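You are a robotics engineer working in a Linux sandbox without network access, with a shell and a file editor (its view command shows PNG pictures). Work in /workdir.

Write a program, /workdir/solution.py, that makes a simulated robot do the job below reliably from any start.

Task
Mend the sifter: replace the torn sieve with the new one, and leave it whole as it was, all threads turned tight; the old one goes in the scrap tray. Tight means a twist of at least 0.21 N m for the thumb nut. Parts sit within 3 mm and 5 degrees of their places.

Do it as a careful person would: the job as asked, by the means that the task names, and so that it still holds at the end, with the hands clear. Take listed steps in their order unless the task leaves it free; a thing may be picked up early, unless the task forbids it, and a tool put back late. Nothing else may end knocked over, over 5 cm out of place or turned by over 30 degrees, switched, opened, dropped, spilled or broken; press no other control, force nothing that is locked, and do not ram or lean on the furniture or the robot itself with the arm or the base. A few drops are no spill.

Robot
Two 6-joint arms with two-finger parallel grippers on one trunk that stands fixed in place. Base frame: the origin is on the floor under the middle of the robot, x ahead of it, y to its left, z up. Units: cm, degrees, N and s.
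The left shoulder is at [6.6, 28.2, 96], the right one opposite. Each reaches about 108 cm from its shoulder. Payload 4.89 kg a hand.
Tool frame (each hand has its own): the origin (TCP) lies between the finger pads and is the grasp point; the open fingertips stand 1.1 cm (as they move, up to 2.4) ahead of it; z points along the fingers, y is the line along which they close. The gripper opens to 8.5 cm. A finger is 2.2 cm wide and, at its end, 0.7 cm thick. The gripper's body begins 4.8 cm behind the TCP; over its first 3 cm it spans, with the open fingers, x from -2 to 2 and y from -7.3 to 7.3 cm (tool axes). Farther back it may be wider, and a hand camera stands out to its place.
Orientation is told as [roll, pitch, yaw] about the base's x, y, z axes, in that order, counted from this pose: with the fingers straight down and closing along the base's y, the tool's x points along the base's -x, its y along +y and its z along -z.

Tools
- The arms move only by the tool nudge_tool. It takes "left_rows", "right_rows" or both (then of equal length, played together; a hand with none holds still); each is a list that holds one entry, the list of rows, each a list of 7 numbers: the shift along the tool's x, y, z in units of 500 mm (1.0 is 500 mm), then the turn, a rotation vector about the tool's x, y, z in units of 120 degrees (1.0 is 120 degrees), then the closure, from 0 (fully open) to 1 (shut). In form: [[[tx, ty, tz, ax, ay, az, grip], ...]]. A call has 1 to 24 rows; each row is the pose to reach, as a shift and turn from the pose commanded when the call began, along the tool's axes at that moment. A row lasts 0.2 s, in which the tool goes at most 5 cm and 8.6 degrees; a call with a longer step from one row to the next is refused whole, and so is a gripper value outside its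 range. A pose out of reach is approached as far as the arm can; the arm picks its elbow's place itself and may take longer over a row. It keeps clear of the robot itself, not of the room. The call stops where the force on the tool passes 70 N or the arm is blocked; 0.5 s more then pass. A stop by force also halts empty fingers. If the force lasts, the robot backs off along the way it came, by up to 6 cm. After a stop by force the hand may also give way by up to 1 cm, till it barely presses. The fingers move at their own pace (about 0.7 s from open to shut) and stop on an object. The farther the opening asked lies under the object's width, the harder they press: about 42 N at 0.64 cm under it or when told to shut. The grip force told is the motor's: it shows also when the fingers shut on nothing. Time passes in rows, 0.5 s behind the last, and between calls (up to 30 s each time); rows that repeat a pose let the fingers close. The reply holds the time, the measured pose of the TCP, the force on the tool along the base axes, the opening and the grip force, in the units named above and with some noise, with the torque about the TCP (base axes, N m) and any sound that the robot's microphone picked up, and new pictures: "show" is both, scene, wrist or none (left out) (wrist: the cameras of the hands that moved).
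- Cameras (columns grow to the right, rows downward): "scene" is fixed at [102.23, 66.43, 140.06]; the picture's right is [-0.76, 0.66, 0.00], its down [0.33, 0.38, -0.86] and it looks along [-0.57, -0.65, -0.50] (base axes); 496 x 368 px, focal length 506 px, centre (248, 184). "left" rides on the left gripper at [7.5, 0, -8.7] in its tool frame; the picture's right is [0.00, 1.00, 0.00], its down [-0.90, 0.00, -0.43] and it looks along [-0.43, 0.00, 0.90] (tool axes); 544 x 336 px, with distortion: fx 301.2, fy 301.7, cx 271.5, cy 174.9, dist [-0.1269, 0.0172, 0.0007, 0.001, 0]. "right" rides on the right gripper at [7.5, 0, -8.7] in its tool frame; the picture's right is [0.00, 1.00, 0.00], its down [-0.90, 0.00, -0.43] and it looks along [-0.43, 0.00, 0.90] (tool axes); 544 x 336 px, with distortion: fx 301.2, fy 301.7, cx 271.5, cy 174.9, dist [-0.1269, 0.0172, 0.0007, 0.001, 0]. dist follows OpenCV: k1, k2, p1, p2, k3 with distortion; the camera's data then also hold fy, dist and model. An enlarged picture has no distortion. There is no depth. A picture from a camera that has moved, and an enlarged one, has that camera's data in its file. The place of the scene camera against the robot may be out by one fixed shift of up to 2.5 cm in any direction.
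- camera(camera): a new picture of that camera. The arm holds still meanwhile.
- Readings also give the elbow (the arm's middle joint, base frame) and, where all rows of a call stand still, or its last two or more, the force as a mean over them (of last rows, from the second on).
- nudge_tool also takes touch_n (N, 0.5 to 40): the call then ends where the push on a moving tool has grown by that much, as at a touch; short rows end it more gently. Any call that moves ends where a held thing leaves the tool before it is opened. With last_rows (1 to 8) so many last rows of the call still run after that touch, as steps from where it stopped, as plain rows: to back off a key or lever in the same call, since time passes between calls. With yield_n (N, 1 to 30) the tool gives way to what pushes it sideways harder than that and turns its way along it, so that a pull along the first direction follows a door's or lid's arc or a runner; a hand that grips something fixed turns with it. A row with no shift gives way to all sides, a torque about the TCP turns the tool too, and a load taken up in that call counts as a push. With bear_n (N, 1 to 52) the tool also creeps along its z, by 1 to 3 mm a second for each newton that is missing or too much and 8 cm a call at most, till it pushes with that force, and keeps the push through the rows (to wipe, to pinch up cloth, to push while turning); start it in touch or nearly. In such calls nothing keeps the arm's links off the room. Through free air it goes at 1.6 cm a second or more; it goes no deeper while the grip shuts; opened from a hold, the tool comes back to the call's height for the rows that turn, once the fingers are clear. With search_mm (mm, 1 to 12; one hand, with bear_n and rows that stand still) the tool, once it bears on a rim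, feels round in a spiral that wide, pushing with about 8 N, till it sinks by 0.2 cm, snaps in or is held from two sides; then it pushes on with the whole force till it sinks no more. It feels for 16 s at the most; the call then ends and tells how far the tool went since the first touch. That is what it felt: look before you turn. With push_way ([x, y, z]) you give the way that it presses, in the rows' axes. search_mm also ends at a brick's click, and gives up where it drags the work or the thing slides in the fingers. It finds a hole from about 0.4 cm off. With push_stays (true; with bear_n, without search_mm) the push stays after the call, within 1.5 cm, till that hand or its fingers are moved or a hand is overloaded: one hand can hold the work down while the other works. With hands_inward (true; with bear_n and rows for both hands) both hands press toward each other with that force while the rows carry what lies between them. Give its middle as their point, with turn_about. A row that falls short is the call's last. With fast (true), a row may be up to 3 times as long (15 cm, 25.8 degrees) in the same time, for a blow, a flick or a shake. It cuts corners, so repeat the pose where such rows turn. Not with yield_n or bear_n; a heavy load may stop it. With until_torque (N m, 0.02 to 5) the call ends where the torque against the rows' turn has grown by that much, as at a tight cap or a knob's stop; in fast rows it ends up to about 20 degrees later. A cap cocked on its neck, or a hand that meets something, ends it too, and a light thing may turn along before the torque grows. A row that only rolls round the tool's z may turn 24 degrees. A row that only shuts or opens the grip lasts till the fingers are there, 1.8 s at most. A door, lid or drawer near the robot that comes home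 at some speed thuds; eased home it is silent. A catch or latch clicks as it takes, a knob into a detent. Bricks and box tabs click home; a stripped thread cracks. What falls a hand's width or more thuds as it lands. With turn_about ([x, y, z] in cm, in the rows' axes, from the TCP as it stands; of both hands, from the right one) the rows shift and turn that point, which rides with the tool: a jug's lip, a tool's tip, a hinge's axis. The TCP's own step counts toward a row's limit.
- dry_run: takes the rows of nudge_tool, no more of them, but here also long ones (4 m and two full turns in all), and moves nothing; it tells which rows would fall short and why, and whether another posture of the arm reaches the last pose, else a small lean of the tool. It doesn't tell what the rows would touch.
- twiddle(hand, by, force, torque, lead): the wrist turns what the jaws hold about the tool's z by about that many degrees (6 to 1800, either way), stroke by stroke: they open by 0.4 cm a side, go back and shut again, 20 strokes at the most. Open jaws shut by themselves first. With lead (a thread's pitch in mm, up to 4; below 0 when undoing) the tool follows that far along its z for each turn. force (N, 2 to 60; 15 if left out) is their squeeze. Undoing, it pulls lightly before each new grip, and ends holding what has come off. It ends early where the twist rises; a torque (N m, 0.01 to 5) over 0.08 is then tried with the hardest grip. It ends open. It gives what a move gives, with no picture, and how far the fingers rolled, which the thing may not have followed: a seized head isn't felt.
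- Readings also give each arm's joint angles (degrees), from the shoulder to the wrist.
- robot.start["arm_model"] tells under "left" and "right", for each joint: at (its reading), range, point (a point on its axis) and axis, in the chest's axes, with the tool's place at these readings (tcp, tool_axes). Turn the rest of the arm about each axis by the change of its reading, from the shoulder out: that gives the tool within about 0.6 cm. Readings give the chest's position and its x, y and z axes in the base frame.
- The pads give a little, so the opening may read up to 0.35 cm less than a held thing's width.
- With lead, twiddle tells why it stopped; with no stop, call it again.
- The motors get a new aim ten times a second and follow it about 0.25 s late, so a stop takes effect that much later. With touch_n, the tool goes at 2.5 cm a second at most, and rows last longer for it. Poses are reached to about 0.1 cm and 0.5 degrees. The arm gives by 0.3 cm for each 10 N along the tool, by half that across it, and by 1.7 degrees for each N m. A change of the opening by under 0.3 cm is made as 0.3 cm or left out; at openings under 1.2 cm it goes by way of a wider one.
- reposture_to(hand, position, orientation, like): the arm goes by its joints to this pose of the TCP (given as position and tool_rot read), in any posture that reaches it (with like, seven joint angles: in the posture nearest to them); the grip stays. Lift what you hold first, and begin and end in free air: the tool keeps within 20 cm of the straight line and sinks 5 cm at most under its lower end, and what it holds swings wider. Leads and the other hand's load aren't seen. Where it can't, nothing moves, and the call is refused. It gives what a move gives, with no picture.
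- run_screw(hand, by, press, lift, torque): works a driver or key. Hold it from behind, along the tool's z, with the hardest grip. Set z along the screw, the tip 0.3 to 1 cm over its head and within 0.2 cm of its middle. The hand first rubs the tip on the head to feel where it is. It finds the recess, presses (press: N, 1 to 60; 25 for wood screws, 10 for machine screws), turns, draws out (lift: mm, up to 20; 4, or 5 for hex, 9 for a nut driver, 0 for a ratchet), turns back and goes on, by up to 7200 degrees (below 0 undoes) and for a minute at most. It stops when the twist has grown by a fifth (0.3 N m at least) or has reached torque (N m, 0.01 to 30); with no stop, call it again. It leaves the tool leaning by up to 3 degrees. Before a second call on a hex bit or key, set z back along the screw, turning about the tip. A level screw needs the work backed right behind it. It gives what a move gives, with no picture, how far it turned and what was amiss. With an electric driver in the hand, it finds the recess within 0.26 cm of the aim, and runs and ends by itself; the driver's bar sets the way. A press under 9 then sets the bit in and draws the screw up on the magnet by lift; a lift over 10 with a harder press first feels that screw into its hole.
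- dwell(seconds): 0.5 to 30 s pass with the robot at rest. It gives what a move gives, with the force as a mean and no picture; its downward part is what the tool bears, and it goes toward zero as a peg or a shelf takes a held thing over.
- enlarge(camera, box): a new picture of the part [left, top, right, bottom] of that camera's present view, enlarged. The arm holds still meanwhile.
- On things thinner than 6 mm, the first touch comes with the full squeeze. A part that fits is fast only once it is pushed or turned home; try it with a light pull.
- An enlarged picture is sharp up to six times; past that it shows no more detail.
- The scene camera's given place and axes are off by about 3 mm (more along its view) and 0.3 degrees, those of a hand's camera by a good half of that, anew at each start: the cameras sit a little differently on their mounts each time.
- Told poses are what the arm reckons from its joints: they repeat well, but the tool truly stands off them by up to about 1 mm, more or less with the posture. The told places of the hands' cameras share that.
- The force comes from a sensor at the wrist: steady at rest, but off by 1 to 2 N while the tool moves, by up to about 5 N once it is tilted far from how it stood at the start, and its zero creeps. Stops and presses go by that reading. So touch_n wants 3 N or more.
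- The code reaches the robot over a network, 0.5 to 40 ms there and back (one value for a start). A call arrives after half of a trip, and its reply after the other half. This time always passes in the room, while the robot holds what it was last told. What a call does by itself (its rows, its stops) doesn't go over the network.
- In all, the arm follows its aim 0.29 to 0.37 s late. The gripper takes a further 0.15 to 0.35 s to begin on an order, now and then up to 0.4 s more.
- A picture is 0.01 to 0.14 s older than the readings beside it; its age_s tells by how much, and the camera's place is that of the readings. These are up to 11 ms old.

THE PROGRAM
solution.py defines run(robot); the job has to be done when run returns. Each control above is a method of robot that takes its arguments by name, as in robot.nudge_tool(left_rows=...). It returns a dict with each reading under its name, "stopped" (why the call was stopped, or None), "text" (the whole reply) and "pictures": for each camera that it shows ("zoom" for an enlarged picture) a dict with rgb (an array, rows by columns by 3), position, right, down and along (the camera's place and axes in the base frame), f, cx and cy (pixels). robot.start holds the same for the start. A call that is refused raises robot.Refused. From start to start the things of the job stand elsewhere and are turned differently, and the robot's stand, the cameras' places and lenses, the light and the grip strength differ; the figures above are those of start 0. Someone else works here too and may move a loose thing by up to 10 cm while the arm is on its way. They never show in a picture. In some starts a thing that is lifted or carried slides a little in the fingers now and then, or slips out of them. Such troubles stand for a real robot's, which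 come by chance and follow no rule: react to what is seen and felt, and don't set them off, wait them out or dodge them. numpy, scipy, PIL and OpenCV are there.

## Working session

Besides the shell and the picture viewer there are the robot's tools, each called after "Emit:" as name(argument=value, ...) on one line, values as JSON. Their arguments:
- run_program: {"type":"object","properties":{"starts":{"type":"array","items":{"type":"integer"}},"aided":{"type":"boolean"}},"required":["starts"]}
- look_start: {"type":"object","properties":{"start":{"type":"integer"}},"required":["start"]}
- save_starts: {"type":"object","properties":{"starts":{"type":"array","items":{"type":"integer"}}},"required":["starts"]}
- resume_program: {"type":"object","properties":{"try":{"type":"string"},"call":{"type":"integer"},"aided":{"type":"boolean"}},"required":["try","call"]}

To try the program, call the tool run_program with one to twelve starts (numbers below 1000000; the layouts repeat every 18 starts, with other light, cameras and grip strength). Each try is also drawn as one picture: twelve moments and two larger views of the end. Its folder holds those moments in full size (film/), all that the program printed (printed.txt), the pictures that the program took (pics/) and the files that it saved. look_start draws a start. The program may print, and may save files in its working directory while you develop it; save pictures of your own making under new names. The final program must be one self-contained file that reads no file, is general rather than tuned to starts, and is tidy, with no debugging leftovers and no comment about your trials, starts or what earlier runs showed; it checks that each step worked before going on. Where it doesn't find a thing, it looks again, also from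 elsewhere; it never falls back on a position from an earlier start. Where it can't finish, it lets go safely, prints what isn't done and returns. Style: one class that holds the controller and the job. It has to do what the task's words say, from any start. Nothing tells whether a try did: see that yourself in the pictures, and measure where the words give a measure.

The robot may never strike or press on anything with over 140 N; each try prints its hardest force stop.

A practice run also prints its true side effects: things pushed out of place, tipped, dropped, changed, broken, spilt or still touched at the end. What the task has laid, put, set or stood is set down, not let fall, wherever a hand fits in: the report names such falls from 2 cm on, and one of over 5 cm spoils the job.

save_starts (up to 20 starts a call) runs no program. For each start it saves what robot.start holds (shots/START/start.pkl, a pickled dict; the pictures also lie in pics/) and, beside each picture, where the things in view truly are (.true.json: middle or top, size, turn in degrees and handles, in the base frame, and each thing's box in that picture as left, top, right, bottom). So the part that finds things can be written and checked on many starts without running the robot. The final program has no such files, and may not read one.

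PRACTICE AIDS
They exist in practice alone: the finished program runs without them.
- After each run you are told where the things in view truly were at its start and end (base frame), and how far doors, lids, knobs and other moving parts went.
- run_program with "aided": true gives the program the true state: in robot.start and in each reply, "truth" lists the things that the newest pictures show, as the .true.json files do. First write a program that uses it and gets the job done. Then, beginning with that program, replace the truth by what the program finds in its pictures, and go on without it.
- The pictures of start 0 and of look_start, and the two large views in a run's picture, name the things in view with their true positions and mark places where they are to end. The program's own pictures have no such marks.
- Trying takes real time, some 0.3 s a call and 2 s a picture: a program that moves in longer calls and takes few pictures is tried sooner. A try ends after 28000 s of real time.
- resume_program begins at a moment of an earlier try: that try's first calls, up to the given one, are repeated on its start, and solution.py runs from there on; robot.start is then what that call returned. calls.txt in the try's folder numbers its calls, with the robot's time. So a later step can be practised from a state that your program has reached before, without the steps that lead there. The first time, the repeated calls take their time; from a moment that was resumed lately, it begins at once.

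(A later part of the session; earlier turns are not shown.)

View /workdir/pics/s0.png

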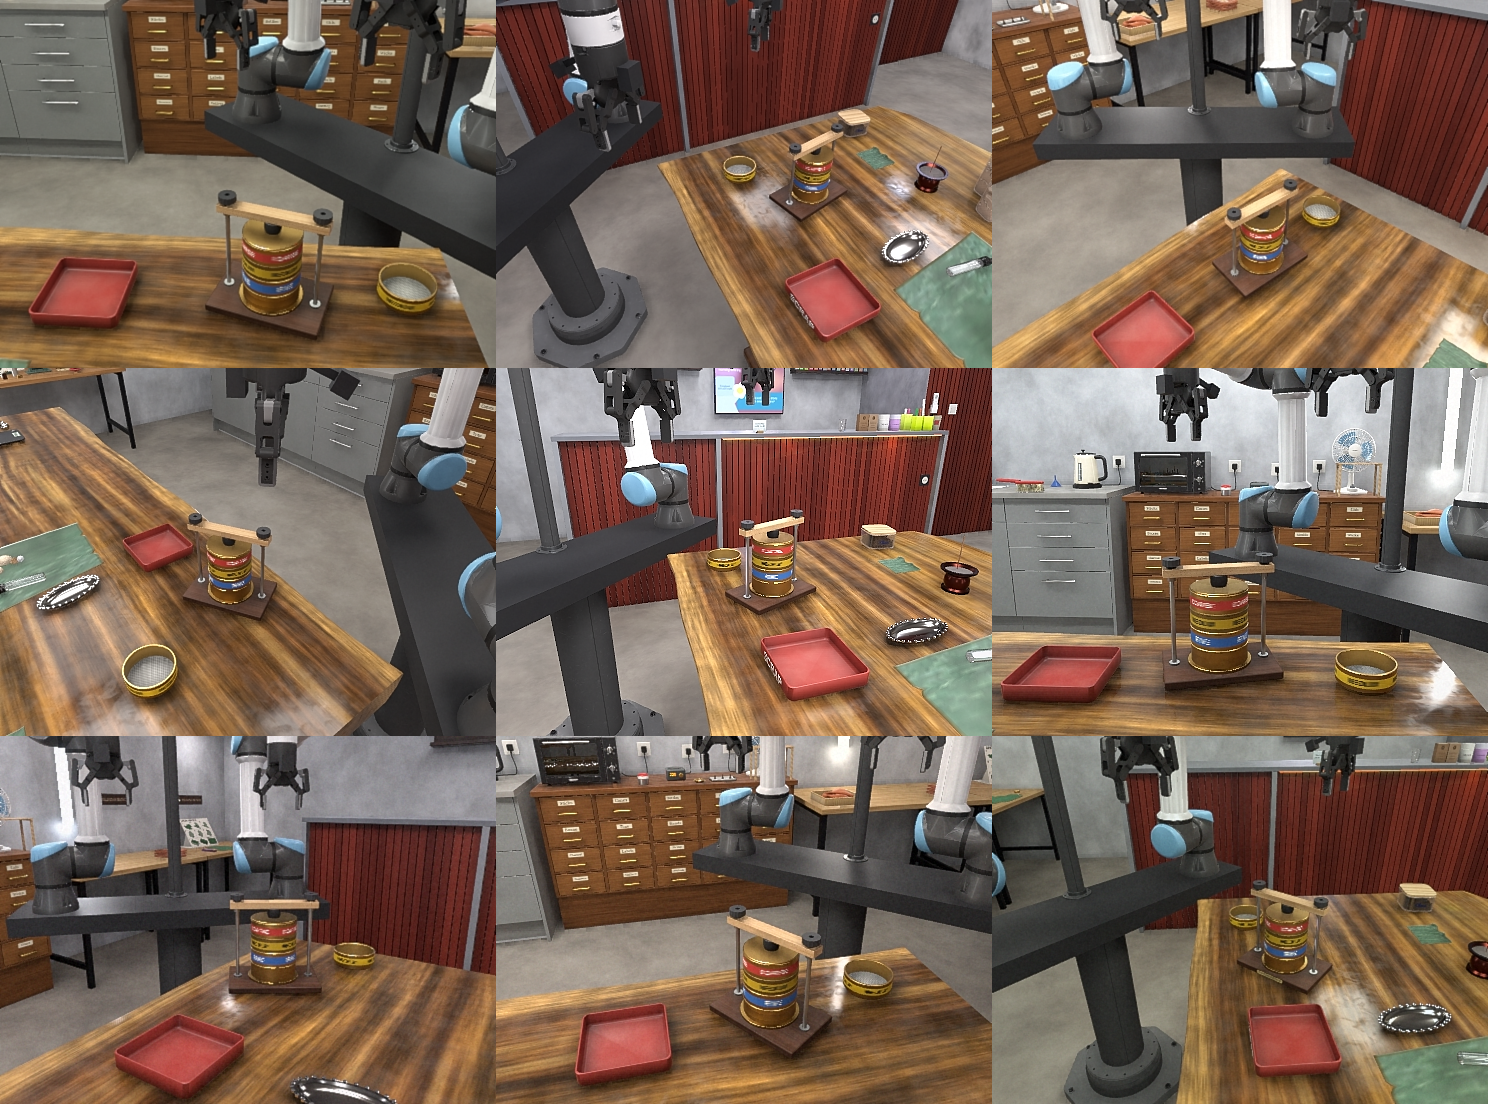

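View /workdir/pics/s1.png

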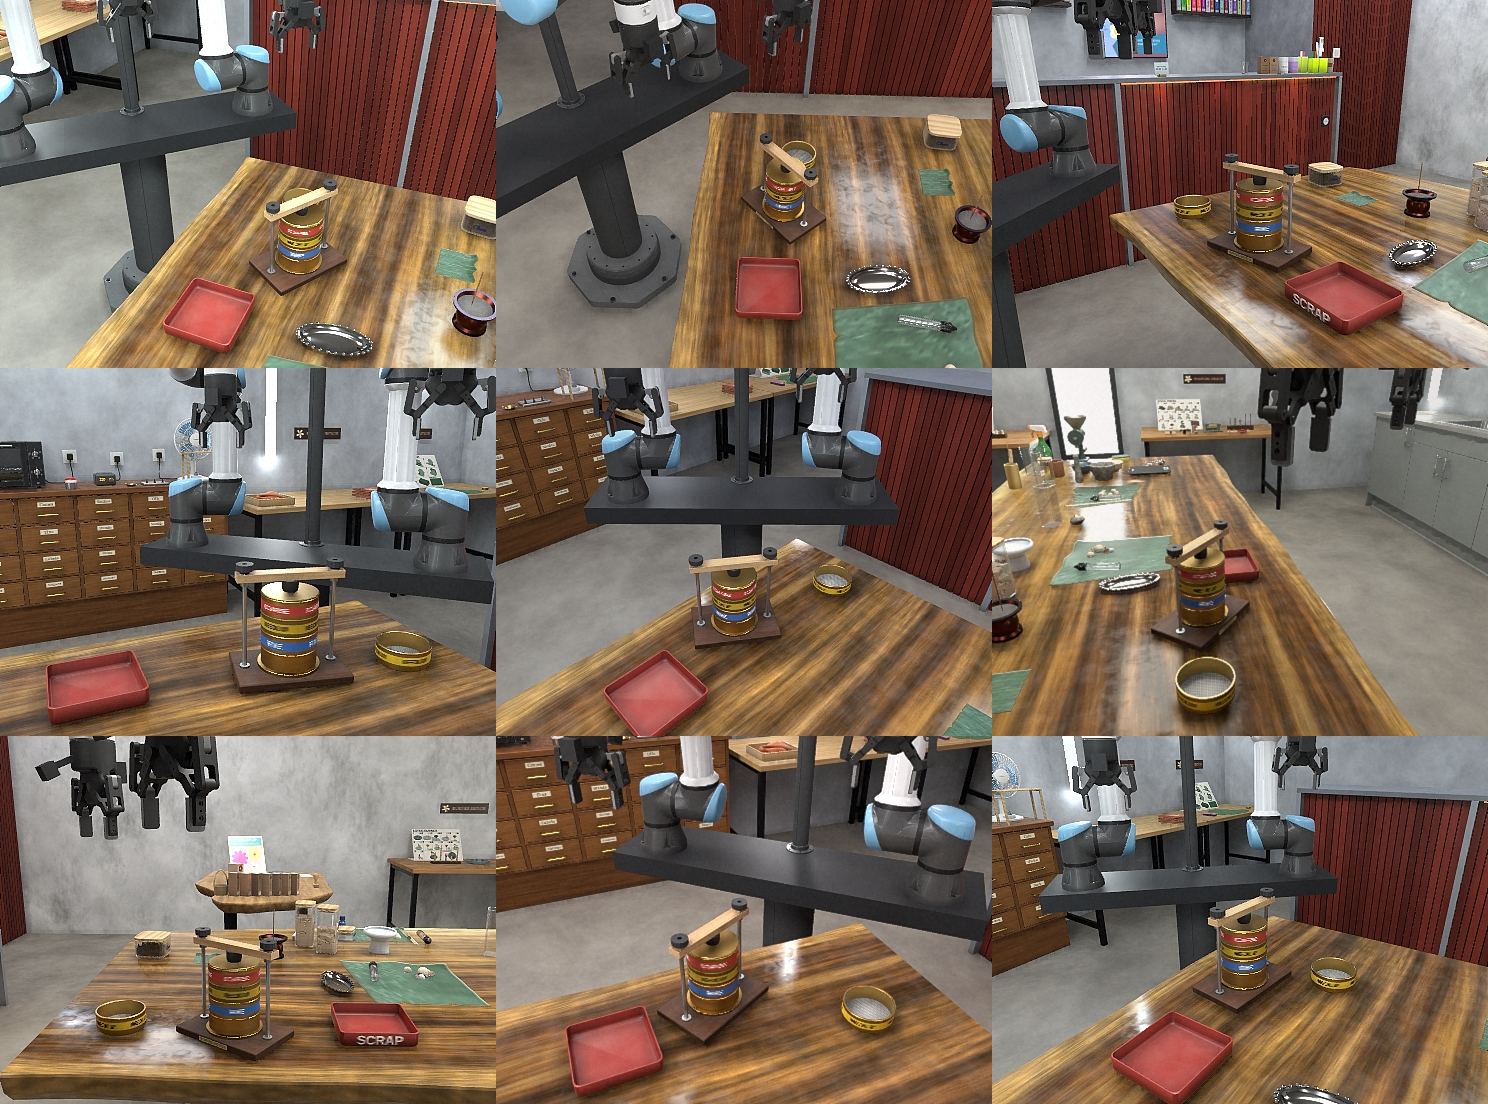

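View /workdir/pics/l1.png

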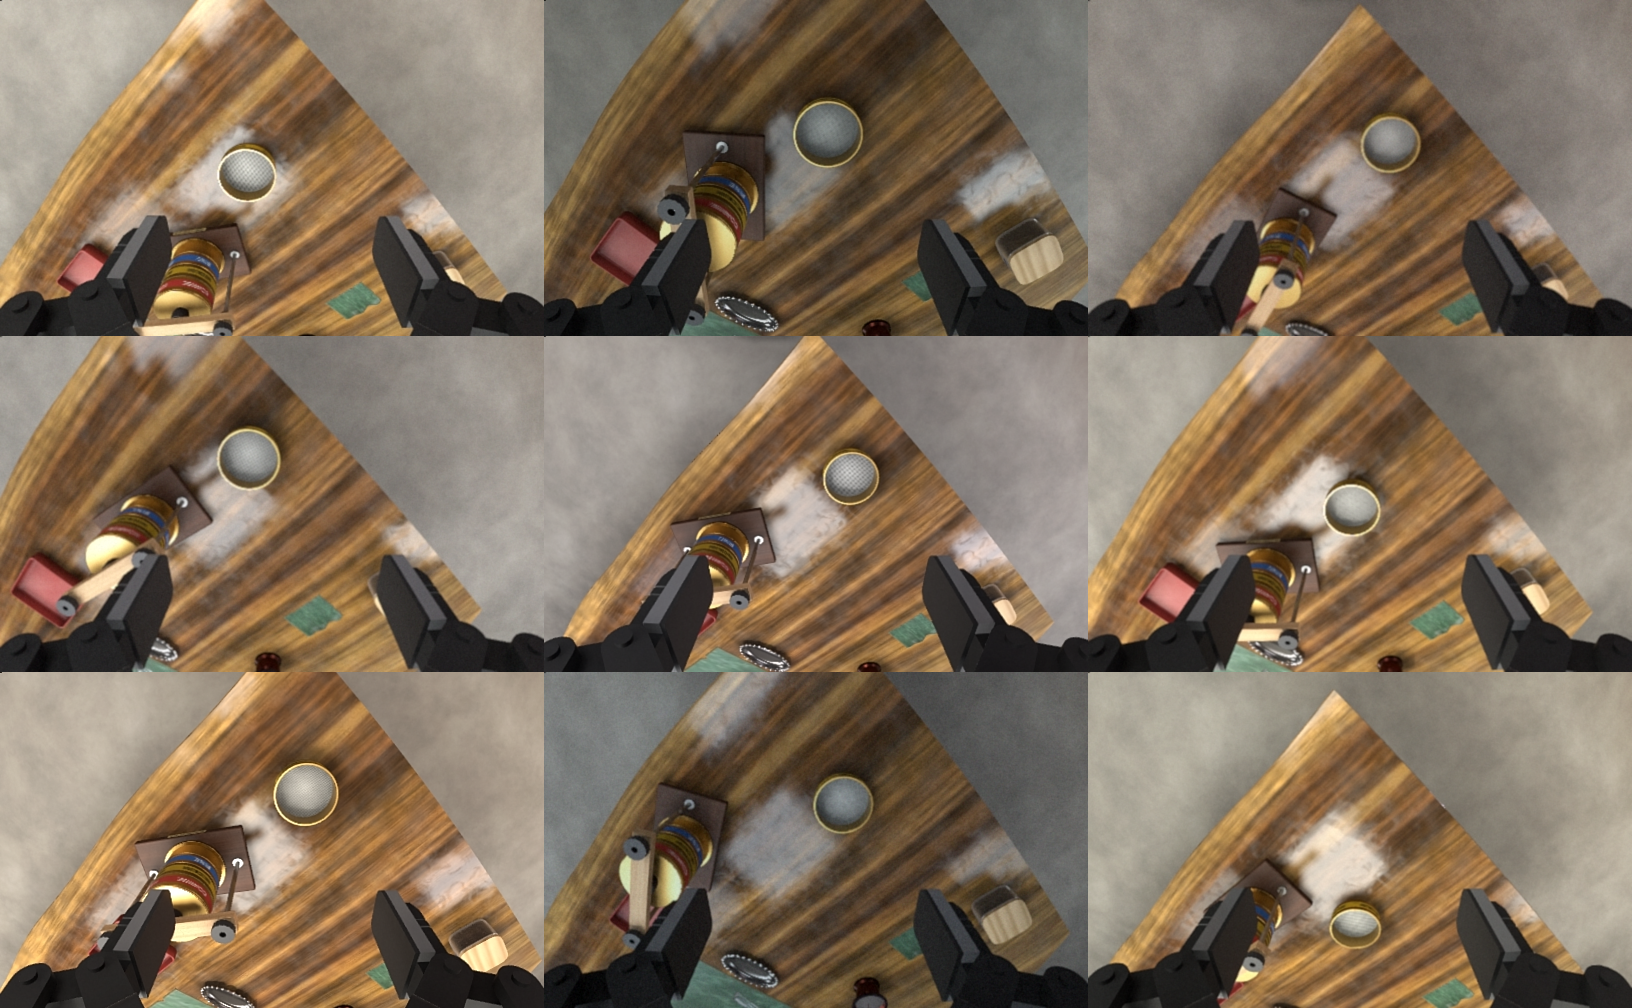

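```bash
cd /workdir; mkdir -p dev; cat > dev/base.py <<'E'
import numpy as np, cv2, pickle, math
from scipy.spatial.transform import Rotation as Rot
R0=np.diag([-1.,1.,-1.])
def rpy(r): return Rot.from_euler('xyz',r,degrees=True).as_matrix()@R0
def down(yaw,tilt=0.):
    # tilt about the tool's own y
    return rpy([0,0,yaw])@Rot.from_euler('y',tilt,degrees=True).as_matrix()
class B:
    def __init__(s,robot):
        s.r=robot; s.last=robot.start; s.grip={'left':0.,'right':0.}; s.n=0
    def pose(s,h): return np.array(s.last[h+'_position']),rpy(s.last[h+'_tool_rot'])
    def call(s,name,**k):
        o=getattr(s.r,name)(**k)
        if 'left_position' in o: s.last=o
        return o
    def move(s,h,p,R=None,grip=None,step=4.5,ang=8.,hold=0,**k):
        p0,Ra=s.pose(h)
        if R is None: R=Ra
        if grip is not None: s.grip[h]=grip
        d=Ra.T@(np.array(p,float)-p0); rv=Rot.from_matrix(Ra.T@R).as_rotvec(degrees=True)
        n=max(1,math.ceil(np.linalg.norm(d)/step),math.ceil(np.linalg.norm(rv)/ang))
        if n+hold>24:
            f=20/n
            s.move(h,p0+f*(np.array(p)-p0),Ra@Rot.from_rotvec(rv*f,degrees=True).as_matrix(),step=step,ang=ang,**k)
            return s.move(h,p,R,step=step,ang=ang,hold=hold,**k)
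        rows=[[*map(float,d*min(1,i/n)/50),*map(float,rv*min(1,i/n)/120),s.grip[h]] for i in range(1,n+1+hold)]
        return s.call('nudge_tool',**{h+'_rows':[rows]},**k)
    def show(s,h,tag=''):
        l=s.last
        print(tag,'t',l['time'],l[h+'_position'],l[h+'_tool_rot'],'F',l[h+'_contact_force'],'T',l[h+'_ft_torque'],'w',l[h+'_grip_width'],l[h+'_grip_force'],'j',l[h+'_joint angles'],l['stopped'])
    def save(s,name,pic):
        pickle.dump(pic,open(name+'.pkl','wb'))
        cv2.imwrite(name+'.png',pic['rgb'][:,:,::-1])
    def pic(s,cam,name):
        o=s.call('camera',camera=cam); p=o['pictures'][cam]; s.save(name,p); return p
    def zoom(s,cam,box,name):
        o=s.call('enlarge',camera=cam,box=[int(b) for b in box]); p=o['pictures']['zoom']; s.save(name,p); return p
    def look(s,h,target,dist,yaw,tilt=0):
        R=down(yaw,tilt)
        al=R@np.array([-.43,0,.9027]); c=np.array(target)-al*dist
        return s.move(h,c-R@np.array([7.5,0,-8.7]),R)
E
cat > dev/e1.py <<'E'
def run(robot):
    b=B(robot); h='left'
    T=robot.start['truth']; print(T)
    c=np.array([55.7,17.3,90]); 
    nut=np.array([51.8,24.4,95.9])
    o=b.look(h,nut,18,28); print(o['text']); print(o.keys())
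    b.pic(h,'a1'); p=b.zoom(h,[222,135,322,215],'a2'); print({k:(v.shape if k=='rgb' else v) for k,v in p.items()})
    b.look(h,c+[0,0,4],26,28); b.show(h)
    b.pic(h,'a3')
    b.zoom(h,[122,75,422,275],'a4')
    b.zoom('scene',[195,180,345,345],'a5')
    b.zoom('scene',[205,180,285,260],'a6')
    b.zoom('scene',[370,250,450,330],'a7')
    b.zoom('scene',[205,260,335,340],'a8')
    b.look(h,[36.6,32.4,78],24,0); b.show(h)
    b.pic(h,'a9'); b.zoom(h,[172,85,372,265],'a10')
    o=b.call('dry_run',left_rows=[[[-1.5,0,0,0,0,0,0]]]); print(o['text'])
E
cat dev/base.py dev/e1.py > solution.py
```

```text
(no output)
```

Emit:
run_program(starts=[0], aided=true)

```text
start 0: the program ran to its end; ended at 6 s after 14 calls; force stops 0; side effects: none; picture: runs/002_start0/film.png
truly, at the start (base frame, cm): sifter stand middle [55.7, 17.3, 86.0], turned -62.0 degrees; sieve pan middle [55.7, 17.3, 79.7], turned -62.0 degrees; blue sieve middle [55.7, 17.3, 82.9], turned -62.0 degrees; new sieve middle [36.6, 32.4, 77.9], turned -114.0 degrees; red sieve middle [55.7, 17.3, 89.3], turned -62.0 degrees; sieve lid middle [55.7, 17.3, 92.2], turned -62.0 degrees; clamp bar middle [55.7, 17.3, 94.4], turned -62.0 degrees; thumb nut middle [51.8, 24.4, 95.9], turned -62.0 degrees; thumb nut middle [59.5, 10.3, 95.9], turned -62.0 degrees; torn sieve middle [55.7, 17.3, 86.1], turned -62.0 degrees; scrap tray top [79.9, -5.0, 76.4], turned -45.0 degrees
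truly, at the end (base frame, cm): sifter stand middle [55.7, 17.3, 86.0], turned -62.0 degrees; sieve pan middle [55.7, 17.3, 79.7], turned -62.0 degrees; blue sieve middle [55.7, 17.3, 82.9], turned -62.0 degrees; new sieve middle [36.6, 32.4, 77.9], turned -114.0 degrees; red sieve middle [55.7, 17.3, 89.3], turned -62.0 degrees; sieve lid middle [55.7, 17.3, 92.2], turned -62.0 degrees; clamp bar middle [55.7, 17.3, 94.4], turned -62.0 degrees; thumb nut middle [51.8, 24.4, 95.9], turned -62.0 degrees; thumb nut middle [59.5, 10.3, 95.9], turned -62.0 degrees; torn sieve middle [55.7, 17.3, 86.1], turned -62.0 degrees; scrap tray top [79.9, -5.0, 76.4], turned -45.0 degrees
 94.4], 'size': [19.0, 2.6, 1.4], 'yaw': -62.0, 'tilt': 0, 'foot_top_z': [93.7, 95.1]}, {'name': 'thumb nut', 'centre': [51.8, 24.4, 95.9], 'size': [3.0, 3.0, 1.6], 'yaw': -62.0, 'tilt': 0, 'foot_top_z': [95.1, 96.7]}, {'name': 'thumb nut', 'centre': [59.5, 10.3, 95.9], 'size': [3.0, 3.0, 1.6], 'yaw': -62.0, 'tilt': 0, 'foot_top_z': [95.1, 96.7]}, {'name': 'torn sieve', 'centre': [55.7, 17.3, 86.1], 'size': [10.0, 10.0, 3.9], 'yaw': -62.0, 'tilt': 0, 'foot_top_z': [84.2, 88.1]}, {'name': 'scrap tray', 'top': [79.9, -5.0, 76.4], 'size': [14.0, 14.0], 'yaw': -45.0}]
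time: 1.7
left_position: [51.56, 24.34, 103.49]
left_tool_rot: [0.0, 0.0, 28.1]
left_contact_force: [-0.3, -1.0, 0.3]
left_ft_torque: [0.13, -0.02, 0.02]
left_grip_width: 8.53
left_grip_force: 0.1
left_joint angles: [5.3, -1.0, 0.0, 106.9, 105.9, 90.0, 33.4]
left_elbow: [5.19, 41.39, 138.48]
right_position: [47.25, -4.69, 113.67]
right_tool_rot: [0.0, 0.0, -0.1]
right_contact_force: [0.2, 0.1, 0.0]
right_ft_torque: [0.0, 0.02, 0.0]
right_grip_width: 8.53
right_grip_force: 0.1
right_joint angles: [28.2, 6.5, 0.0, 84.0, 90.5, 90.1, 28.3]
right_elbow: [9.91, -39.1, 138.18]
left joints allow a turn about the tool's z of: [200.0, -140.0]
chest position: [0.02, -0.01, 95.99]
chest axes: [[1.0, 0.0, -0.0001], [0.0, 1.0, 0.0], [0.0001, 0.0, 1.0]]
dict_keys(['stopped', 'text', 'time', 'left_position', 'left_tool_rot', 'left_contact_force', 'left_ft_torque', 'left_grip_width', 'left_grip_force', 'left_joint angles', 'left_elbow', 'right_position', 'right_tool_rot', 'right_contact_force', 'right_ft_torque', 'right_grip_width', 'right_grip_force', 'right_joint angles', 'right_elbow', "left joints allow a turn about the tool's z of", 'chest position', 'chest axes', 'truth', 'pictures'])
{'position': array([ 44.97,  20.87, 112.21]), 'right': array([-4.728e-01,  8.812e-01, -3.000e-04]), 'down': array([0.7961, 0.4273, 0.4286]), 'along': array([ 0.3778,  0.2024, -0.9035]), 'f': 1247.0, 'cx': 270.1, 'cy': 165.9, 'age_s': 0.017, 'rgb': (333, 544, 3)}
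 t 3.1 [52.41, 15.58, 108.78] [0.0, 0.0, 28.2] F [-1.4, 0.0, -0.6] T [0.02, -0.18, -0.01] w 8.53 0.1 j [15.1, 3.9, 0.0, 94.0, 97.9, 90.0, 43.3] None
 t 5.4 [33.86, 32.47, 90.94] [-0.2, -0.3, -0.1] F [-0.6, -1.5, -0.3] T [0.23, -0.07, -0.01] w 8.53 0.0 j [-8.4, -25.0, 0.0, 144.7, 119.9, 89.7, -8.5] None
left hand would fall short: row 1 (row 1: joint 3 at its end (1 is at the shoulder); short by 12.9 cm and 0.0 degrees; no clear posture reaches the last pose from here)
```

```bash
cd /workdir; ls -R runs/002_start0 | head -80; cat runs/002_start0/calls.txt | cut -c1-200; cat > mont.py <<'E'
import sys
from PIL import Image
out,cols,*fs=sys.argv[1:]; cols=int(cols)
ims=[Image.open(f).convert('RGB') for f in fs]
w=max(i.width for i in ims); h=max(i.height for i in ims)
W=Image.new('RGB',(w*cols,h*((len(ims)+cols-1)//cols)))
for k,i in enumerate(ims): W.paste(i,(w*(k%cols),h*(k//cols)))
W.save(out)
E
d=runs/002_start0; f=$(dirname $(find $d -name a1.png)); python3 mont.py pics/t.png 3 $f/a{1,2,3,4,5,6,7,8,10}.png
```

```text
runs/002_start0:
a1.pkl
a1.png
a10.pkl
a10.png
a2.pkl
a2.png
a3.pkl
a3.png
a4.pkl
a4.png
a5.pkl
a5.png
a6.pkl
a6.png
a7.pkl
a7.png
a8.pkl
a8.png
a9.pkl
a9.png
calls.txt
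film
film.png
pics
printed.txt
solution.py

runs/002_start0/film:
00_0s.png
01_0s.png
02_0s.png
03_5s.png
04_5s.png
05_5s.png
06_5s.png
07_5s.png
08_5s.png
09_6s.png
10_6s.png
11_6s.png

runs/002_start0/pics:
000_left.json
000_left.png
000_right.json
000_right.png
000_scene.json
000_scene.png
002_left.json
002_left.png
003_zoom.json
003_zoom.png
005_left.json
005_left.png
006_zoom.json
006_zoom.png
007_zoom.json
007_zoom.png
008_zoom.json
008_zoom.png
009_zoom.json
009_zoom.png
010_zoom.json
010_zoom.png
013_left.json
013_left.png
014_zoom.json
014_zoom.png
1 1.7 s nudge_tool
2 1.8 s camera
3 1.8 s enlarge
4 3.1 s nudge_tool
5 3.1 s camera
6 3.2 s enlarge
7 3.2 s enlarge
8 3.2 s enlarge
9 3.3 s enlarge
10 3.3 s enlarge
11 5.4 s nudge_tool
12 5.5 s camera
13 5.5 s enlarge
14 5.5 s dry_run
```

View /workdir/pics/t.png

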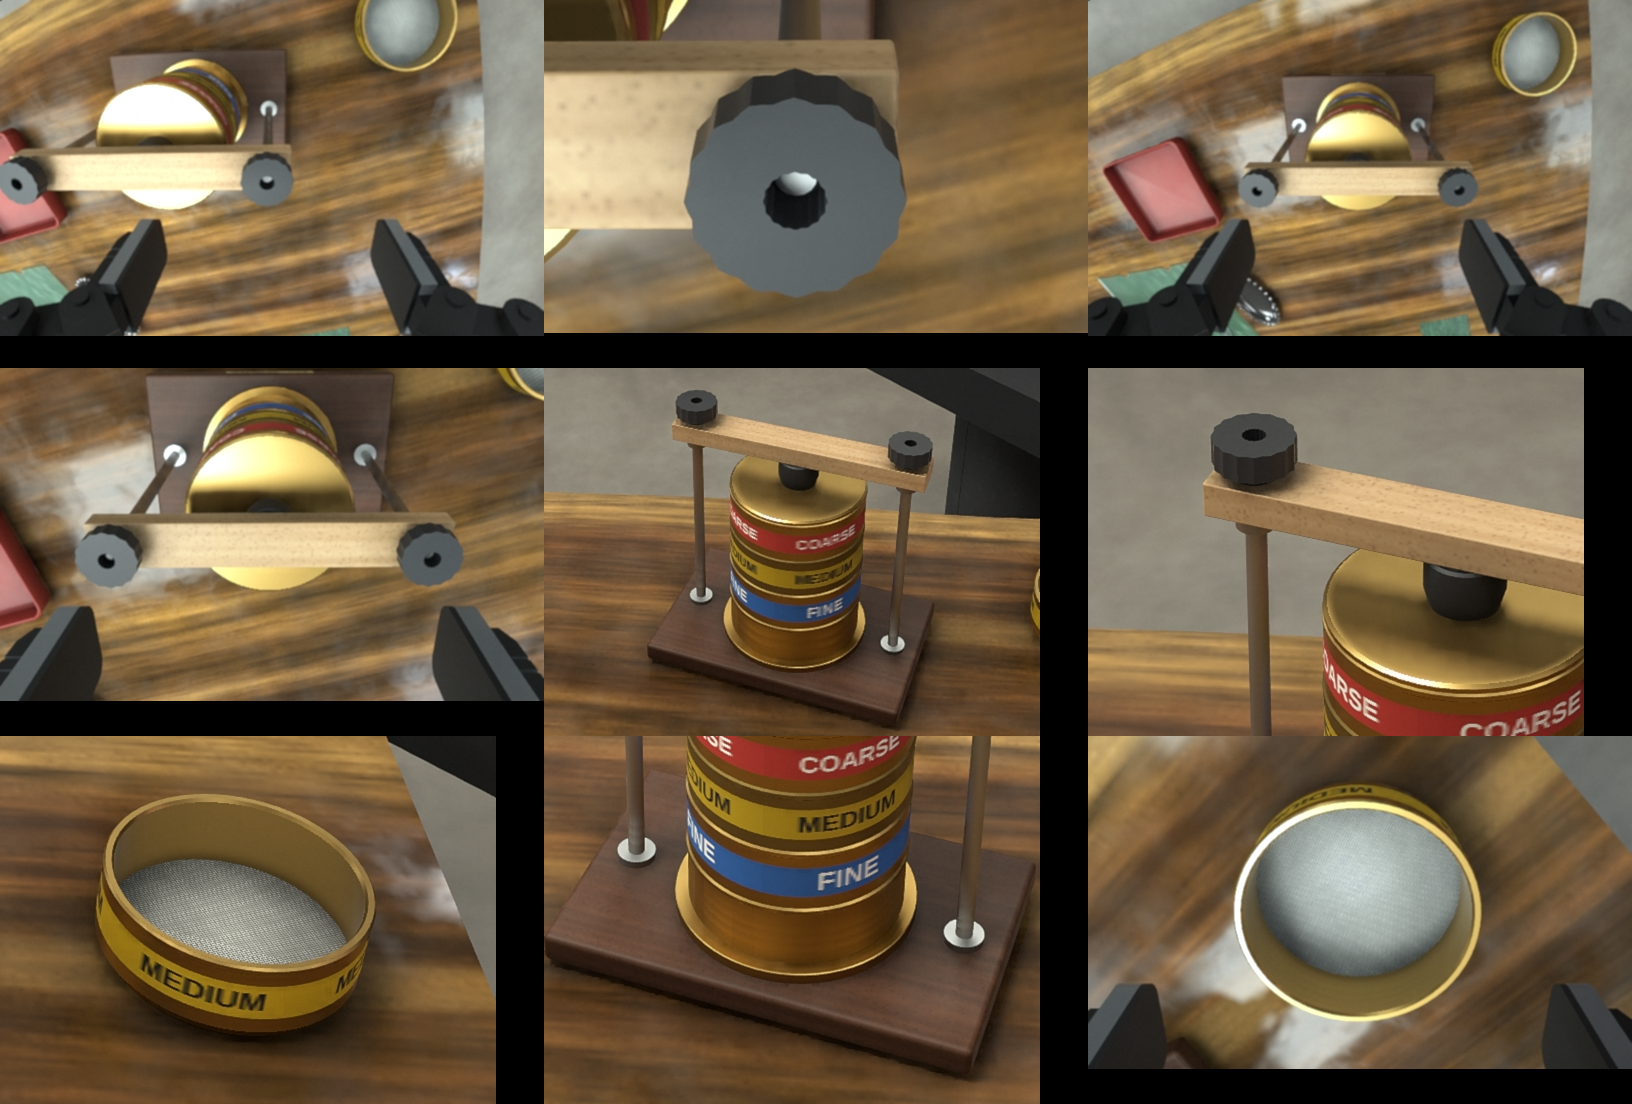

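```bash
cd /workdir; cat > dev/kin.py <<'E'
import numpy as np, pickle, json
from scipy.spatial.transform import Rotation as Rot
import sys; sys.path.insert(0,'dev')
from base import *
class Arm:
    def __init__(s,start,h):
        m=start['arm_model'][h]; s.i=[k for k in range(7) if np.linalg.norm(m['axis'][k])>.5]
        C=np.array(start['chest axes']).T; o=np.array(start['chest position'])
        s.q0=np.array(m['at'])[s.i]; s.rg=np.array(m['range'])[s.i]
        s.P=np.array(m['point'])[s.i]@C.T+o; s.A=np.array(m['axis'])[s.i]@C.T; s.A/=np.linalg.norm(s.A,axis=1)[:,None]
        s.p0=C@m['tcp']+o; s.R0=C@np.array(m['tool_axes']).T
    def fk(s,q):
        R=np.eye(3);t=np.zeros(3);Ps=[];As=[]
        for P,A,d in zip(s.P,s.A,np.radians(q-s.q0)):
            Ps.append(R@P+t);As.append(R@A)
            r=cv2.Rodrigues(A*d)[0]; t=t+R@(P-r@P); R=R@r
        return R@s.p0+t,R@s.R0,np.array(Ps),np.array(As)
    def ik(s,p,R,q=None):
        q=(s.q0 if q is None else q).copy()
        for _ in range(60):
            pp,RR,P,A=s.fk(q)
            e=np.r_[p-pp,30*cv2.Rodrigues(R@RR.T)[0].ravel()]
            if np.linalg.norm(e)<.01: break
            J=np.r_[np.cross(A,pp-P).T,30*A.T]
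            dq=np.degrees(np.linalg.solve(J.T@J+.5*np.eye(6),J.T@e))
            q=np.clip(q+dq*min(1,20/np.abs(dq).max()),s.rg[:,0],s.rg[:,1])
        return q,np.linalg.norm(e)
def truth(i):
    T={}
    for c in ['scene','left','right']:
        for t in json.load(open(f'shots/{i}/pics/000_{c}.true.json'))['things']:
            T[(t['name'],tuple(t.get('centre',t.get('top'))))]=t
    D={}
    for (n,c),t in T.items(): D.setdefault(n,[]).append((np.array(c),t['yaw']))
    return D
if __name__=='__main__':
  for i in range(18):
    s=pickle.load(open(f'shots/{i}/start.pkl','rb')); D=truth(i)
    A={h:Arm(s,h) for h in ['left','right']}
    out=f'{i:2d}'
    pts=[(n,c+[0,0,dz]) for n,dz in [('thumb nut',3),('clamp bar',5),('new sieve',0),('scrap tray',3)] for c,_ in D[n]]
    for n,c in pts:
        out+=' | '+n[-4:]
        for h in A:
            q,e=A[h].ik(c,down(0)); out+=f' {h[0]}:'+(f'{q[2]:4.0f}' if e<.05 else f'-{e:3.1f}')
    print(out)
  for h in A:
    a=A[h]; print(a.P,a.A,a.p0)
    for z in [77,80,86,92,96,99,102,105,110,115]:
        r=80
        while a.ik(np.array([6+r,42 if h=='left' else -42,z]),down(0))[1]<.03: r+=.1
        print(h,z,round(r,1),end='; ')
E
python3 dev/kin.py
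```

```text
 0 |  nut l: 112 r:  48 |  nut l:  91 r:  64 |  bar l: 101 r:  57 | ieve l: 152 r:  63 | tray l:  40 r:  57
 1 |  nut l:  41 r:-95.5 |  nut l:  57 r:-89.6 |  bar l:  50 r:-94.1 | ieve l: 111 r:  45 | tray l:-87.8 r:-14.5
 2 |  nut l:  98 r:   8 |  nut l:  72 r:  27 |  bar l:  86 r:  22 | ieve l: 133 r:  23 | tray l:-6.0 r:  33
 3 |  nut l: 107 r:  78 |  nut l:  81 r:  59 |  bar l:  95 r:  69 | ieve l: 102 r:-85.2 | tray l:  39 r:  57
 4 |  nut l:  90 r:  35 |  nut l:  86 r:  76 |  bar l:  89 r:  59 | ieve l: 140 r:  81 | tray l:  16 r:  65
 5 |  nut l:  96 r:  61 |  nut l:  63 r:  47 |  bar l:  80 r:  55 | ieve l: 131 r:  53 | tray l:-21.0 r:  33
 6 |  nut l:  71 r:-93.3 |  nut l:  65 r:  33 |  bar l:  69 r:-20.7 | ieve l: 105 r:-87.1 | tray l:-88.7 r:-87.3
 7 |  nut l:  53 r:-93.7 |  nut l:  42 r:  17 |  bar l:  48 r:-92.4 | ieve l: 111 r:  40 | tray l:-88.7 r:-87.3
 8 |  nut l:  98 r:  62 |  nut l:  72 r:  10 |  bar l:  86 r:  44 | ieve l: 140 r:  71 | tray l:  39 r:  57
 9 |  nut l:  51 r:-95.0 |  nut l:  19 r:-93.5 |  bar l:  39 r:-94.4 | ieve l: 105 r:-11.7 | tray l:-86.1 r:-25.7
10 |  nut l:  97 r:  43 |  nut l:  66 r:-92.0 |  bar l:  82 r:  15 | ieve l: 120 r:-4.6 | tray l:  34 r:  40
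11 |  nut l:  65 r:  55 |  nut l:-28.5 r:  25 |  bar l:  41 r:  43 | ieve l: 117 r:  67 | tray l:-89.1 r:  21
12 |  nut l:  79 r:-89.6 |  nut l:  47 r:-10.6 |  bar l:  64 r:-31.1 | ieve l: 110 r:-35.8 | tray l:-87.8 r:-16.7
13 |  nut l:  72 r:  52 |  nut l:  41 r:  68 |  bar l:  59 r:  61 | ieve l: 122 r:  56 | tray l:-87.4 r:  35
14 |  nut l:  64 r:-92.5 |  nut l:  44 r:  32 |  bar l:  55 r:-1.8 | ieve l: 109 r:  24 | tray l:-43.6 r:  44
15 |  nut l:  74 r:  31 |  nut l:  48 r:  56 |  bar l:  62 r:  46 | ieve l: 116 r:  52 | tray l:-87.7 r:-15.9
16 |  nut l:  89 r:  76 |  nut l:  56 r:  54 |  bar l:  74 r:  66 | ieve l: 121 r:  27 | tray l:-2.7 r:  51
17 |  nut l:  63 r:  23 |  nut l:-25.0 r:-5.5 |  bar l:  40 r:  16 | ieve l:  68 r:-86.7 | tray l:-89.9 r:-86.1
[[  6.0084    41.9888    96.      ]
 [  5.035646  28.218994  96.      ]
 [  1.868318  41.579628 138.3     ]
 [ 40.85777   38.83183  141.29    ]
 [ 39.965236  26.162008 141.29    ]
 [ 49.945094  25.450012 131.3     ]] [[ 0.00000000e+00  0.00000000e+00 -1.00000000e+00]
 [ 7.04018117e-02  9.97518714e-01  0.00000000e+00]
 [ 7.04018117e-02  9.97518714e-01  0.00000000e+00]
 [-7.04018117e-02 -9.97518714e-01  0.00000000e+00]
 [ 9.97518470e-01 -7.04017944e-02  7.00022814e-04]
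 [-6.99839605e-04  8.00139548e-04  9.99999435e-01]] [ 49.955092  25.44001  117.09    ]
left 77 92.6; left 80 92.3; left 86 91.5; left 92 90.2; left 96 89.1; left 99 88.1; left 102 87.0; left 105 85.8; left 110 83.4; left 115 80.5; [[  5.9916   -42.0112    96.      ]
 [  4.594346 -28.28092   96.      ]
 [  2.99168  -41.6106   138.4     ]
 [ 41.972474 -37.648396 137.19    ]
 [ 40.695    -25.01814  137.19    ]
 [ 50.635204 -24.000128 127.18    ]] [[ 0.00000000e+00  0.00000000e+00  1.00000000e+00]
 [-1.01096585e-01  9.94876616e-01  0.00000000e+00]
 [-1.01096585e-01  9.94876616e-01  0.00000000e+00]
 [ 1.01096585e-01 -9.94876616e-01  0.00000000e+00]
 [-9.94876372e-01 -1.01096560e-01  6.99969122e-04]
 [-6.99899741e-04  5.00139815e-04 -9.99999630e-01]] [ 50.625206 -23.990126 112.98    ]
right 77 92.6; right 80 92.3; right 86 91.5; right 92 90.2; right 96 89.1; right 99 88.1; right 102 87.0; right 105 85.7; right 110 83.3; right 115 80.5; 
```

```bash
cd /workdir; cat > dev/e2.py <<'E'
def tr(b,names):
    o=b.call('camera',camera='scene')
    print('   TRUE',[(t['name'],t.get('centre'),t['yaw'],t.get('tilt')) for t in o['truth'] if any(n in t['name'] for n in names)])
def head(o): print('   ',[l for l in o['text'].split('\n') if not l.startswith(('right_','chest','left_j','left_e'))])
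def run(robot):
    b=B(robot); h='left'
    b.move(h,[62,40,100],down(0)); 
    for g in [0,.3,.5,.62,.8,1.]:
        b.move(h,[62,40,79.5],down(0),grip=g,hold=5); b.show(h,'g%.2f'%g)
        o=b.move(h,[62,40,76],down(0),step=.2,touch_n=4); b.show(h,'  touch')
        o=b.call('dwell',seconds=.5); b.show(h,'  dwell')
    head(o)
    b.move(h,[62,40,103],down(0),grip=.45)
    nut=np.array([51.8,24.4,95.9])
    b.move(h,nut+[0,0,6],down(28))
    b.move(h,nut+[0,0,6],down(28))
    b.move(h,[51.8,24.4,97.7],down(28),step=1); b.show(h)
    b.pic(h,'b1'); b.zoom('scene',[283,180,363,240],'b2')
    for k in range(3):
        o=b.call('twiddle',hand=h,by=-360,force=30,lead=-1.5); head(o); b.show(h)
        tr(b,['nut','stand']); b.zoom('scene',[283,180,363,240],'b3%d'%k)
    b.pic(h,'b4')
E
cat dev/base.py dev/e2.py > solution.py
```

```text
(no output)
```

Emit:
run_program(starts=[0], aided=true)

```text
start 0: the program ran to its end; ended at 162 s after 35 calls; force stops 0; side effects: none; picture: runs/003_start0/film.png
truly, at the start (base frame, cm): sifter stand middle [55.7, 17.3, 86.0], turned -62.0 degrees; sieve pan middle [55.7, 17.3, 79.7], turned -62.0 degrees; blue sieve middle [55.7, 17.3, 82.9], turned -62.0 degrees; new sieve middle [36.6, 32.4, 77.9], turned -114.0 degrees; red sieve middle [55.7, 17.3, 89.3], turned -62.0 degrees; sieve lid middle [55.7, 17.3, 92.2], turned -62.0 degrees; clamp bar middle [55.7, 17.3, 94.4], turned -62.0 degrees; thumb nut middle [51.8, 24.4, 95.9], turned -62.0 degrees; thumb nut middle [59.5, 10.3, 95.9], turned -62.0 degrees; torn sieve middle [55.7, 17.3, 86.1], turned -62.0 degrees; scrap tray top [79.9, -5.0, 76.4], turned -45.0 degrees
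truly, at the end (base frame, cm): sifter stand middle [55.6, 17.4, 86.0], turned -61.0 degrees; sieve pan middle [55.6, 17.4, 79.7], turned -61.0 degrees; blue sieve middle [55.6, 17.4, 82.9], turned -61.0 degrees; new sieve middle [36.6, 32.4, 77.9], turned -114.0 degrees; red sieve middle [55.6, 17.4, 89.3], turned -61.0 degrees; sieve lid middle [55.6, 17.4, 92.2], turned -61.0 degrees; clamp bar middle [55.6, 17.4, 94.4], turned -61.0 degrees; thumb nut middle [51.8, 24.4, 96.3], turned -63.0 degrees; thumb nut middle [59.5, 10.3, 95.9], turned -61.0 degrees; torn sieve middle [55.6, 17.4, 86.1], turned -61.0 degrees; scrap tray top [79.9, -5.0, 76.4], turned -45.0 degrees
 force on the tool changed by as much as was asked; the commanded pose now lies on the row's line, as far along as the tool got
  dwell t 34.8 [62.09, 40.02, 78.49] [-0.3, 0.0, 0.0] F [-0.5, -0.7, 1.2] T [0.11, -0.09, 0.01] w 0.0 30.1 j [-11.9, 28.3, 0.0, 113.3, 141.5, 89.7, -11.9] None
    ['time: 34.8', 'left_position: [62.09, 40.02, 78.49]', 'left_tool_rot: [-0.3, 0.0, 0.0]', 'left_contact_force: [-0.5, -0.7, 1.2]', 'left_mean force: [-0.6, -0.66, 1.08]', 'left_ft_torque: [0.11, -0.09, 0.01]', 'left_grip_width: 0.0', 'left_grip_force: 30.1']
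 t 41.0 [51.77, 24.38, 97.74] [-0.1, 0.2, 27.9] F [-0.9, -1.0, 0.2] T [0.13, -0.12, 0.02] w 4.72 0.1 j [5.1, 2.2, 0.0, 112.7, 114.8, 89.9, 33.0] None
    ['time: 81.4', 'left_position: [51.91, 24.38, 97.95]', 'left_tool_rot: [-0.1, 0.6, 27.7]', 'left_contact_force: [0.1, -0.3, 0.4]', 'left_mean force: [0.17, -0.39, 0.28]', 'left_ft_torque: [0.06, 0.02, 0.0]', 'left_grip_width: 4.44', 'left_grip_force: 0.0', 'fingers rolled: -360.0', 'strokes: 4']
 t 81.4 [51.91, 24.38, 97.95] [-0.1, 0.6, 27.7] F [0.1, -0.3, 0.4] T [0.06, 0.02, 0.0] w 4.44 0.0 j [4.9, 2.4, 0.0, 112.2, 114.1, 89.6, 32.7] None
   TRUE [('sifter stand', [55.7, 17.4, 86.0], -62.0, 0), ('thumb nut', [51.8, 24.4, 96.1], -62.0, 0), ('thumb nut', [59.5, 10.3, 95.9], -62.0, 0)]
    ['time: 120.9', 'left_position: [51.91, 24.39, 98.04]', 'left_tool_rot: [-0.7, 0.9, 27.2]', 'left_contact_force: [-0.8, -0.8, 0.2]', 'left_mean force: [-0.53, -0.93, 0.03]', 'left_ft_torque: [0.13, -0.11, 0.0]', 'left_grip_width: 4.44', 'left_grip_force: 0.0', 'fingers rolled: -360.0', 'strokes: 4']
 t 120.9 [51.91, 24.39, 98.04] [-0.7, 0.9, 27.2] F [-0.8, -0.8, 0.2] T [0.13, -0.11, 0.0] w 4.44 0.0 j [4.6, 2.2, 0.0, 112.1, 113.9, 88.9, 31.8] None
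   TRUE [('sifter stand', [55.7, 17.4, 86.0], -62.0, 0), ('thumb nut', [51.8, 24.4, 96.2], -63.0, 0), ('thumb nut', [59.5, 10.3, 95.9], -62.0, 0)]
    ['time: 162.1', 'left_position: [51.87, 24.43, 98.26]', 'left_tool_rot: [-1.7, 1.1, 27.1]', 'left_contact_force: [-0.1, -0.1, -0.2]', 'left_mean force: [-0.08, -0.2, -0.16]', 'left_ft_torque: [0.03, 0.0, 0.01]', 'left_grip_width: 4.48', 'left_grip_force: 0.1', 'fingers rolled: -360.0', 'strokes: 4']
 t 162.1 [51.87, 24.43, 98.26] [-1.7, 1.1, 27.1] F [-0.1, -0.1, -0.2] T [0.03, 0.0, 0.01] w 4.48 0.1 j [4.1, 1.7, 0.0, 112.4, 114.1, 88.0, 31.2] None
   TRUE [('sifter stand', [55.6, 17.4, 86.0], -61.0, 0), ('thumb nut', [51.8, 24.4, 96.3], -63.0, 0), ('thumb nut', [59.5, 10.3, 95.9], -61.0, 0)]
```

```bash
cd /workdir; d=runs/003_start0; head -19 $d/printed.txt | cut -c1-330; python3 mont.py pics/t.png 3 $d/b{1,2,30,31,32,4}.png
```

```text
g0.00 t 4.8 [62.01, 40.07, 79.47] [0.0, -0.2, -0.1] F [-0.6, -0.6, 0.5] T [0.11, -0.05, 0.01] w 8.53 0.1 j [-11.9, 27.1, 0.0, 113.3, 140.6, 90.0, -11.9] None
  touch t 8.3 [62.02, 39.99, 77.19] [0.0, -0.1, 0.0] F [-0.7, -0.8, 1.1] T [0.09, -0.08, 0.03] w 8.53 0.2 j [-11.8, 29.8, 0.0, 113.8, 143.6, 90.0, -11.8] stopped in row 15 (left hand): the force on the tool changed by as much as was asked; the commanded pose now lies on the row's line, as far along as the tool got
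  dwell t 9.3 [62.02, 39.99, 77.19] [0.0, -0.1, 0.0] F [-0.8, -0.7, 0.7] T [0.1, -0.1, 0.02] w 8.53 0.3 j [-11.8, 29.8, 0.0, 113.7, 143.6, 90.0, -11.7] None
g0.30 t 11.2 [61.96, 40.03, 79.51] [0.0, 0.4, 0.0] F [-0.4, -0.1, -0.6] T [0.01, -0.05, 0.0] w 5.92 0.0 j [-11.8, 27.1, 0.0, 112.9, 139.6, 90.1, -11.8] None
  touch t 13.7 [61.98, 40.04, 78.0] [0.0, 0.4, 0.0] F [-0.4, -0.6, 0.7] T [0.1, -0.08, 0.02] w 5.92 0.0 j [-11.8, 28.8, 0.0, 113.3, 141.7, 90.1, -11.8] stopped in row 10 (left hand): the force on the tool changed by as much as was asked; the commanded pose now lies on the row's line, as far along as the tool got
  dwell t 14.8 [61.98, 40.03, 78.0] [0.0, 0.4, 0.0] F [-0.5, -0.7, 0.3] T [0.11, -0.09, 0.01] w 5.92 0.1 j [-11.8, 28.8, 0.0, 113.3, 141.7, 90.1, -11.8] None
g0.50 t 16.6 [61.99, 39.93, 79.52] [0.1, -0.3, 0.0] F [-0.5, -1.1, 0.2] T [0.17, -0.05, 0.0] w 4.24 0.1 j [-11.7, 27.0, 0.0, 113.4, 140.7, 90.0, -11.7] None
  touch t 18.9 [62.02, 39.93, 78.33] [0.0, -0.3, 0.0] F [-0.4, -1.0, 0.9] T [0.16, -0.05, 0.01] w 4.24 0.1 j [-11.7, 28.4, 0.0, 113.7, 142.3, 90.0, -11.7] stopped in row 9 (left hand): the force on the tool changed by as much as was asked; the commanded pose now lies on the row's line, as far along as the tool got
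  dwell t 19.9 [62.01, 39.93, 78.33] [0.1, -0.3, 0.0] F [-0.7, -1.0, 0.5] T [0.16, -0.08, 0.02] w 4.24 0.0 j [-11.7, 28.4, 0.0, 113.7, 142.4, 90.0, -11.7] None
g0.62 t 21.8 [61.97, 40.05, 79.48] [-0.3, 0.1, 0.0] F [0.1, -0.8, 0.3] T [0.12, 0.02, 0.0] w 3.23 0.0 j [-12.0, 27.1, 0.0, 113.2, 140.1, 89.7, -12.0] None
  touch t 23.9 [62.0, 40.04, 78.44] [-0.3, 0.0, 0.0] F [-0.1, -1.0, 1.1] T [0.16, 0.01, 0.02] w 3.23 0.0 j [-12.0, 28.3, 0.0, 113.4, 141.6, 89.7, -11.9] stopped in row 8 (left hand): the force on the tool changed by as much as was asked; the commanded pose now lies on the row's line, as far along as the tool got
  dwell t 24.9 [62.0, 40.05, 78.45] [-0.3, 0.0, 0.0] F [0.4, -0.7, 0.5] T [0.11, 0.07, 0.02] w 3.23 0.0 j [-12.0, 28.3, 0.0, 113.4, 141.6, 89.7, -12.0] None
g0.80 t 26.8 [61.96, 39.99, 79.46] [0.4, 0.1, 0.0] F [-0.9, -0.9, 0.2] T [0.14, -0.12, 0.01] w 1.72 0.0 j [-11.6, 27.1, 0.0, 113.2, 140.3, 90.4, -11.6] None
  touch t 28.8 [61.98, 39.99, 78.52] [0.4, 0.1, 0.0] F [-0.5, -0.4, 1.8] T [0.06, -0.04, 0.01] w 1.72 0.0 j [-11.6, 28.2, 0.0, 113.4, 141.6, 90.4, -11.6] stopped in row 7 (left hand): the force on the tool changed by as much as was asked; the commanded pose now lies on the row's line, as far along as the tool got
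  dwell t 29.8 [61.98, 39.99, 78.52] [0.4, 0.1, 0.0] F [-0.4, -0.3, 1.1] T [0.04, -0.05, 0.01] w 1.72 0.1 j [-11.6, 28.2, 0.0, 113.4, 141.6, 90.4, -11.6] None
g1.00 t 31.7 [61.98, 40.05, 79.48] [-0.3, 0.1, 0.0] F [-1.1, 0.1, 0.0] T [-0.01, -0.16, -0.02] w 0.0 30.2 j [-12.0, 27.1, 0.0, 113.2, 140.1, 89.7, -11.9] None
  touch t 33.8 [62.09, 40.02, 78.49] [-0.3, 0.0, 0.0] F [-0.7, -0.8, 1.4] T [0.12, -0.12, 0.01] w 0.0 30.4 j [-11.9, 28.3, 0.0, 113.3, 141.5, 89.7, -11.9] stopped in row 8 (left hand): the force on the tool changed by as much as was asked; the commanded pose now lies on the row's line, as far along as the tool got
  dwell t 34.8 [62.09, 40.02, 78.49] [-0.3, 0.0, 0.0] F [-0.5, -0.7, 1.2] T [0.11, -0.09, 0.01] w 0.0 30.1 j [-11.9, 28.3, 0.0, 113.3, 141.5, 89.7, -11.9] None
    ['time: 34.8', 'left_position: [62.09, 40.02, 78.49]', 'left_tool_rot: [-0.3, 0.0, 0.0]', 'left_contact_force: [-0.5, -0.7, 1.2]', 'left_mean force: [-0.6, -0.66, 1.08]', 'left_ft_torque: [0.11, -0.09, 0.01]', 'left_grip_width: 0.0', 'left_grip_force: 30.1']
```

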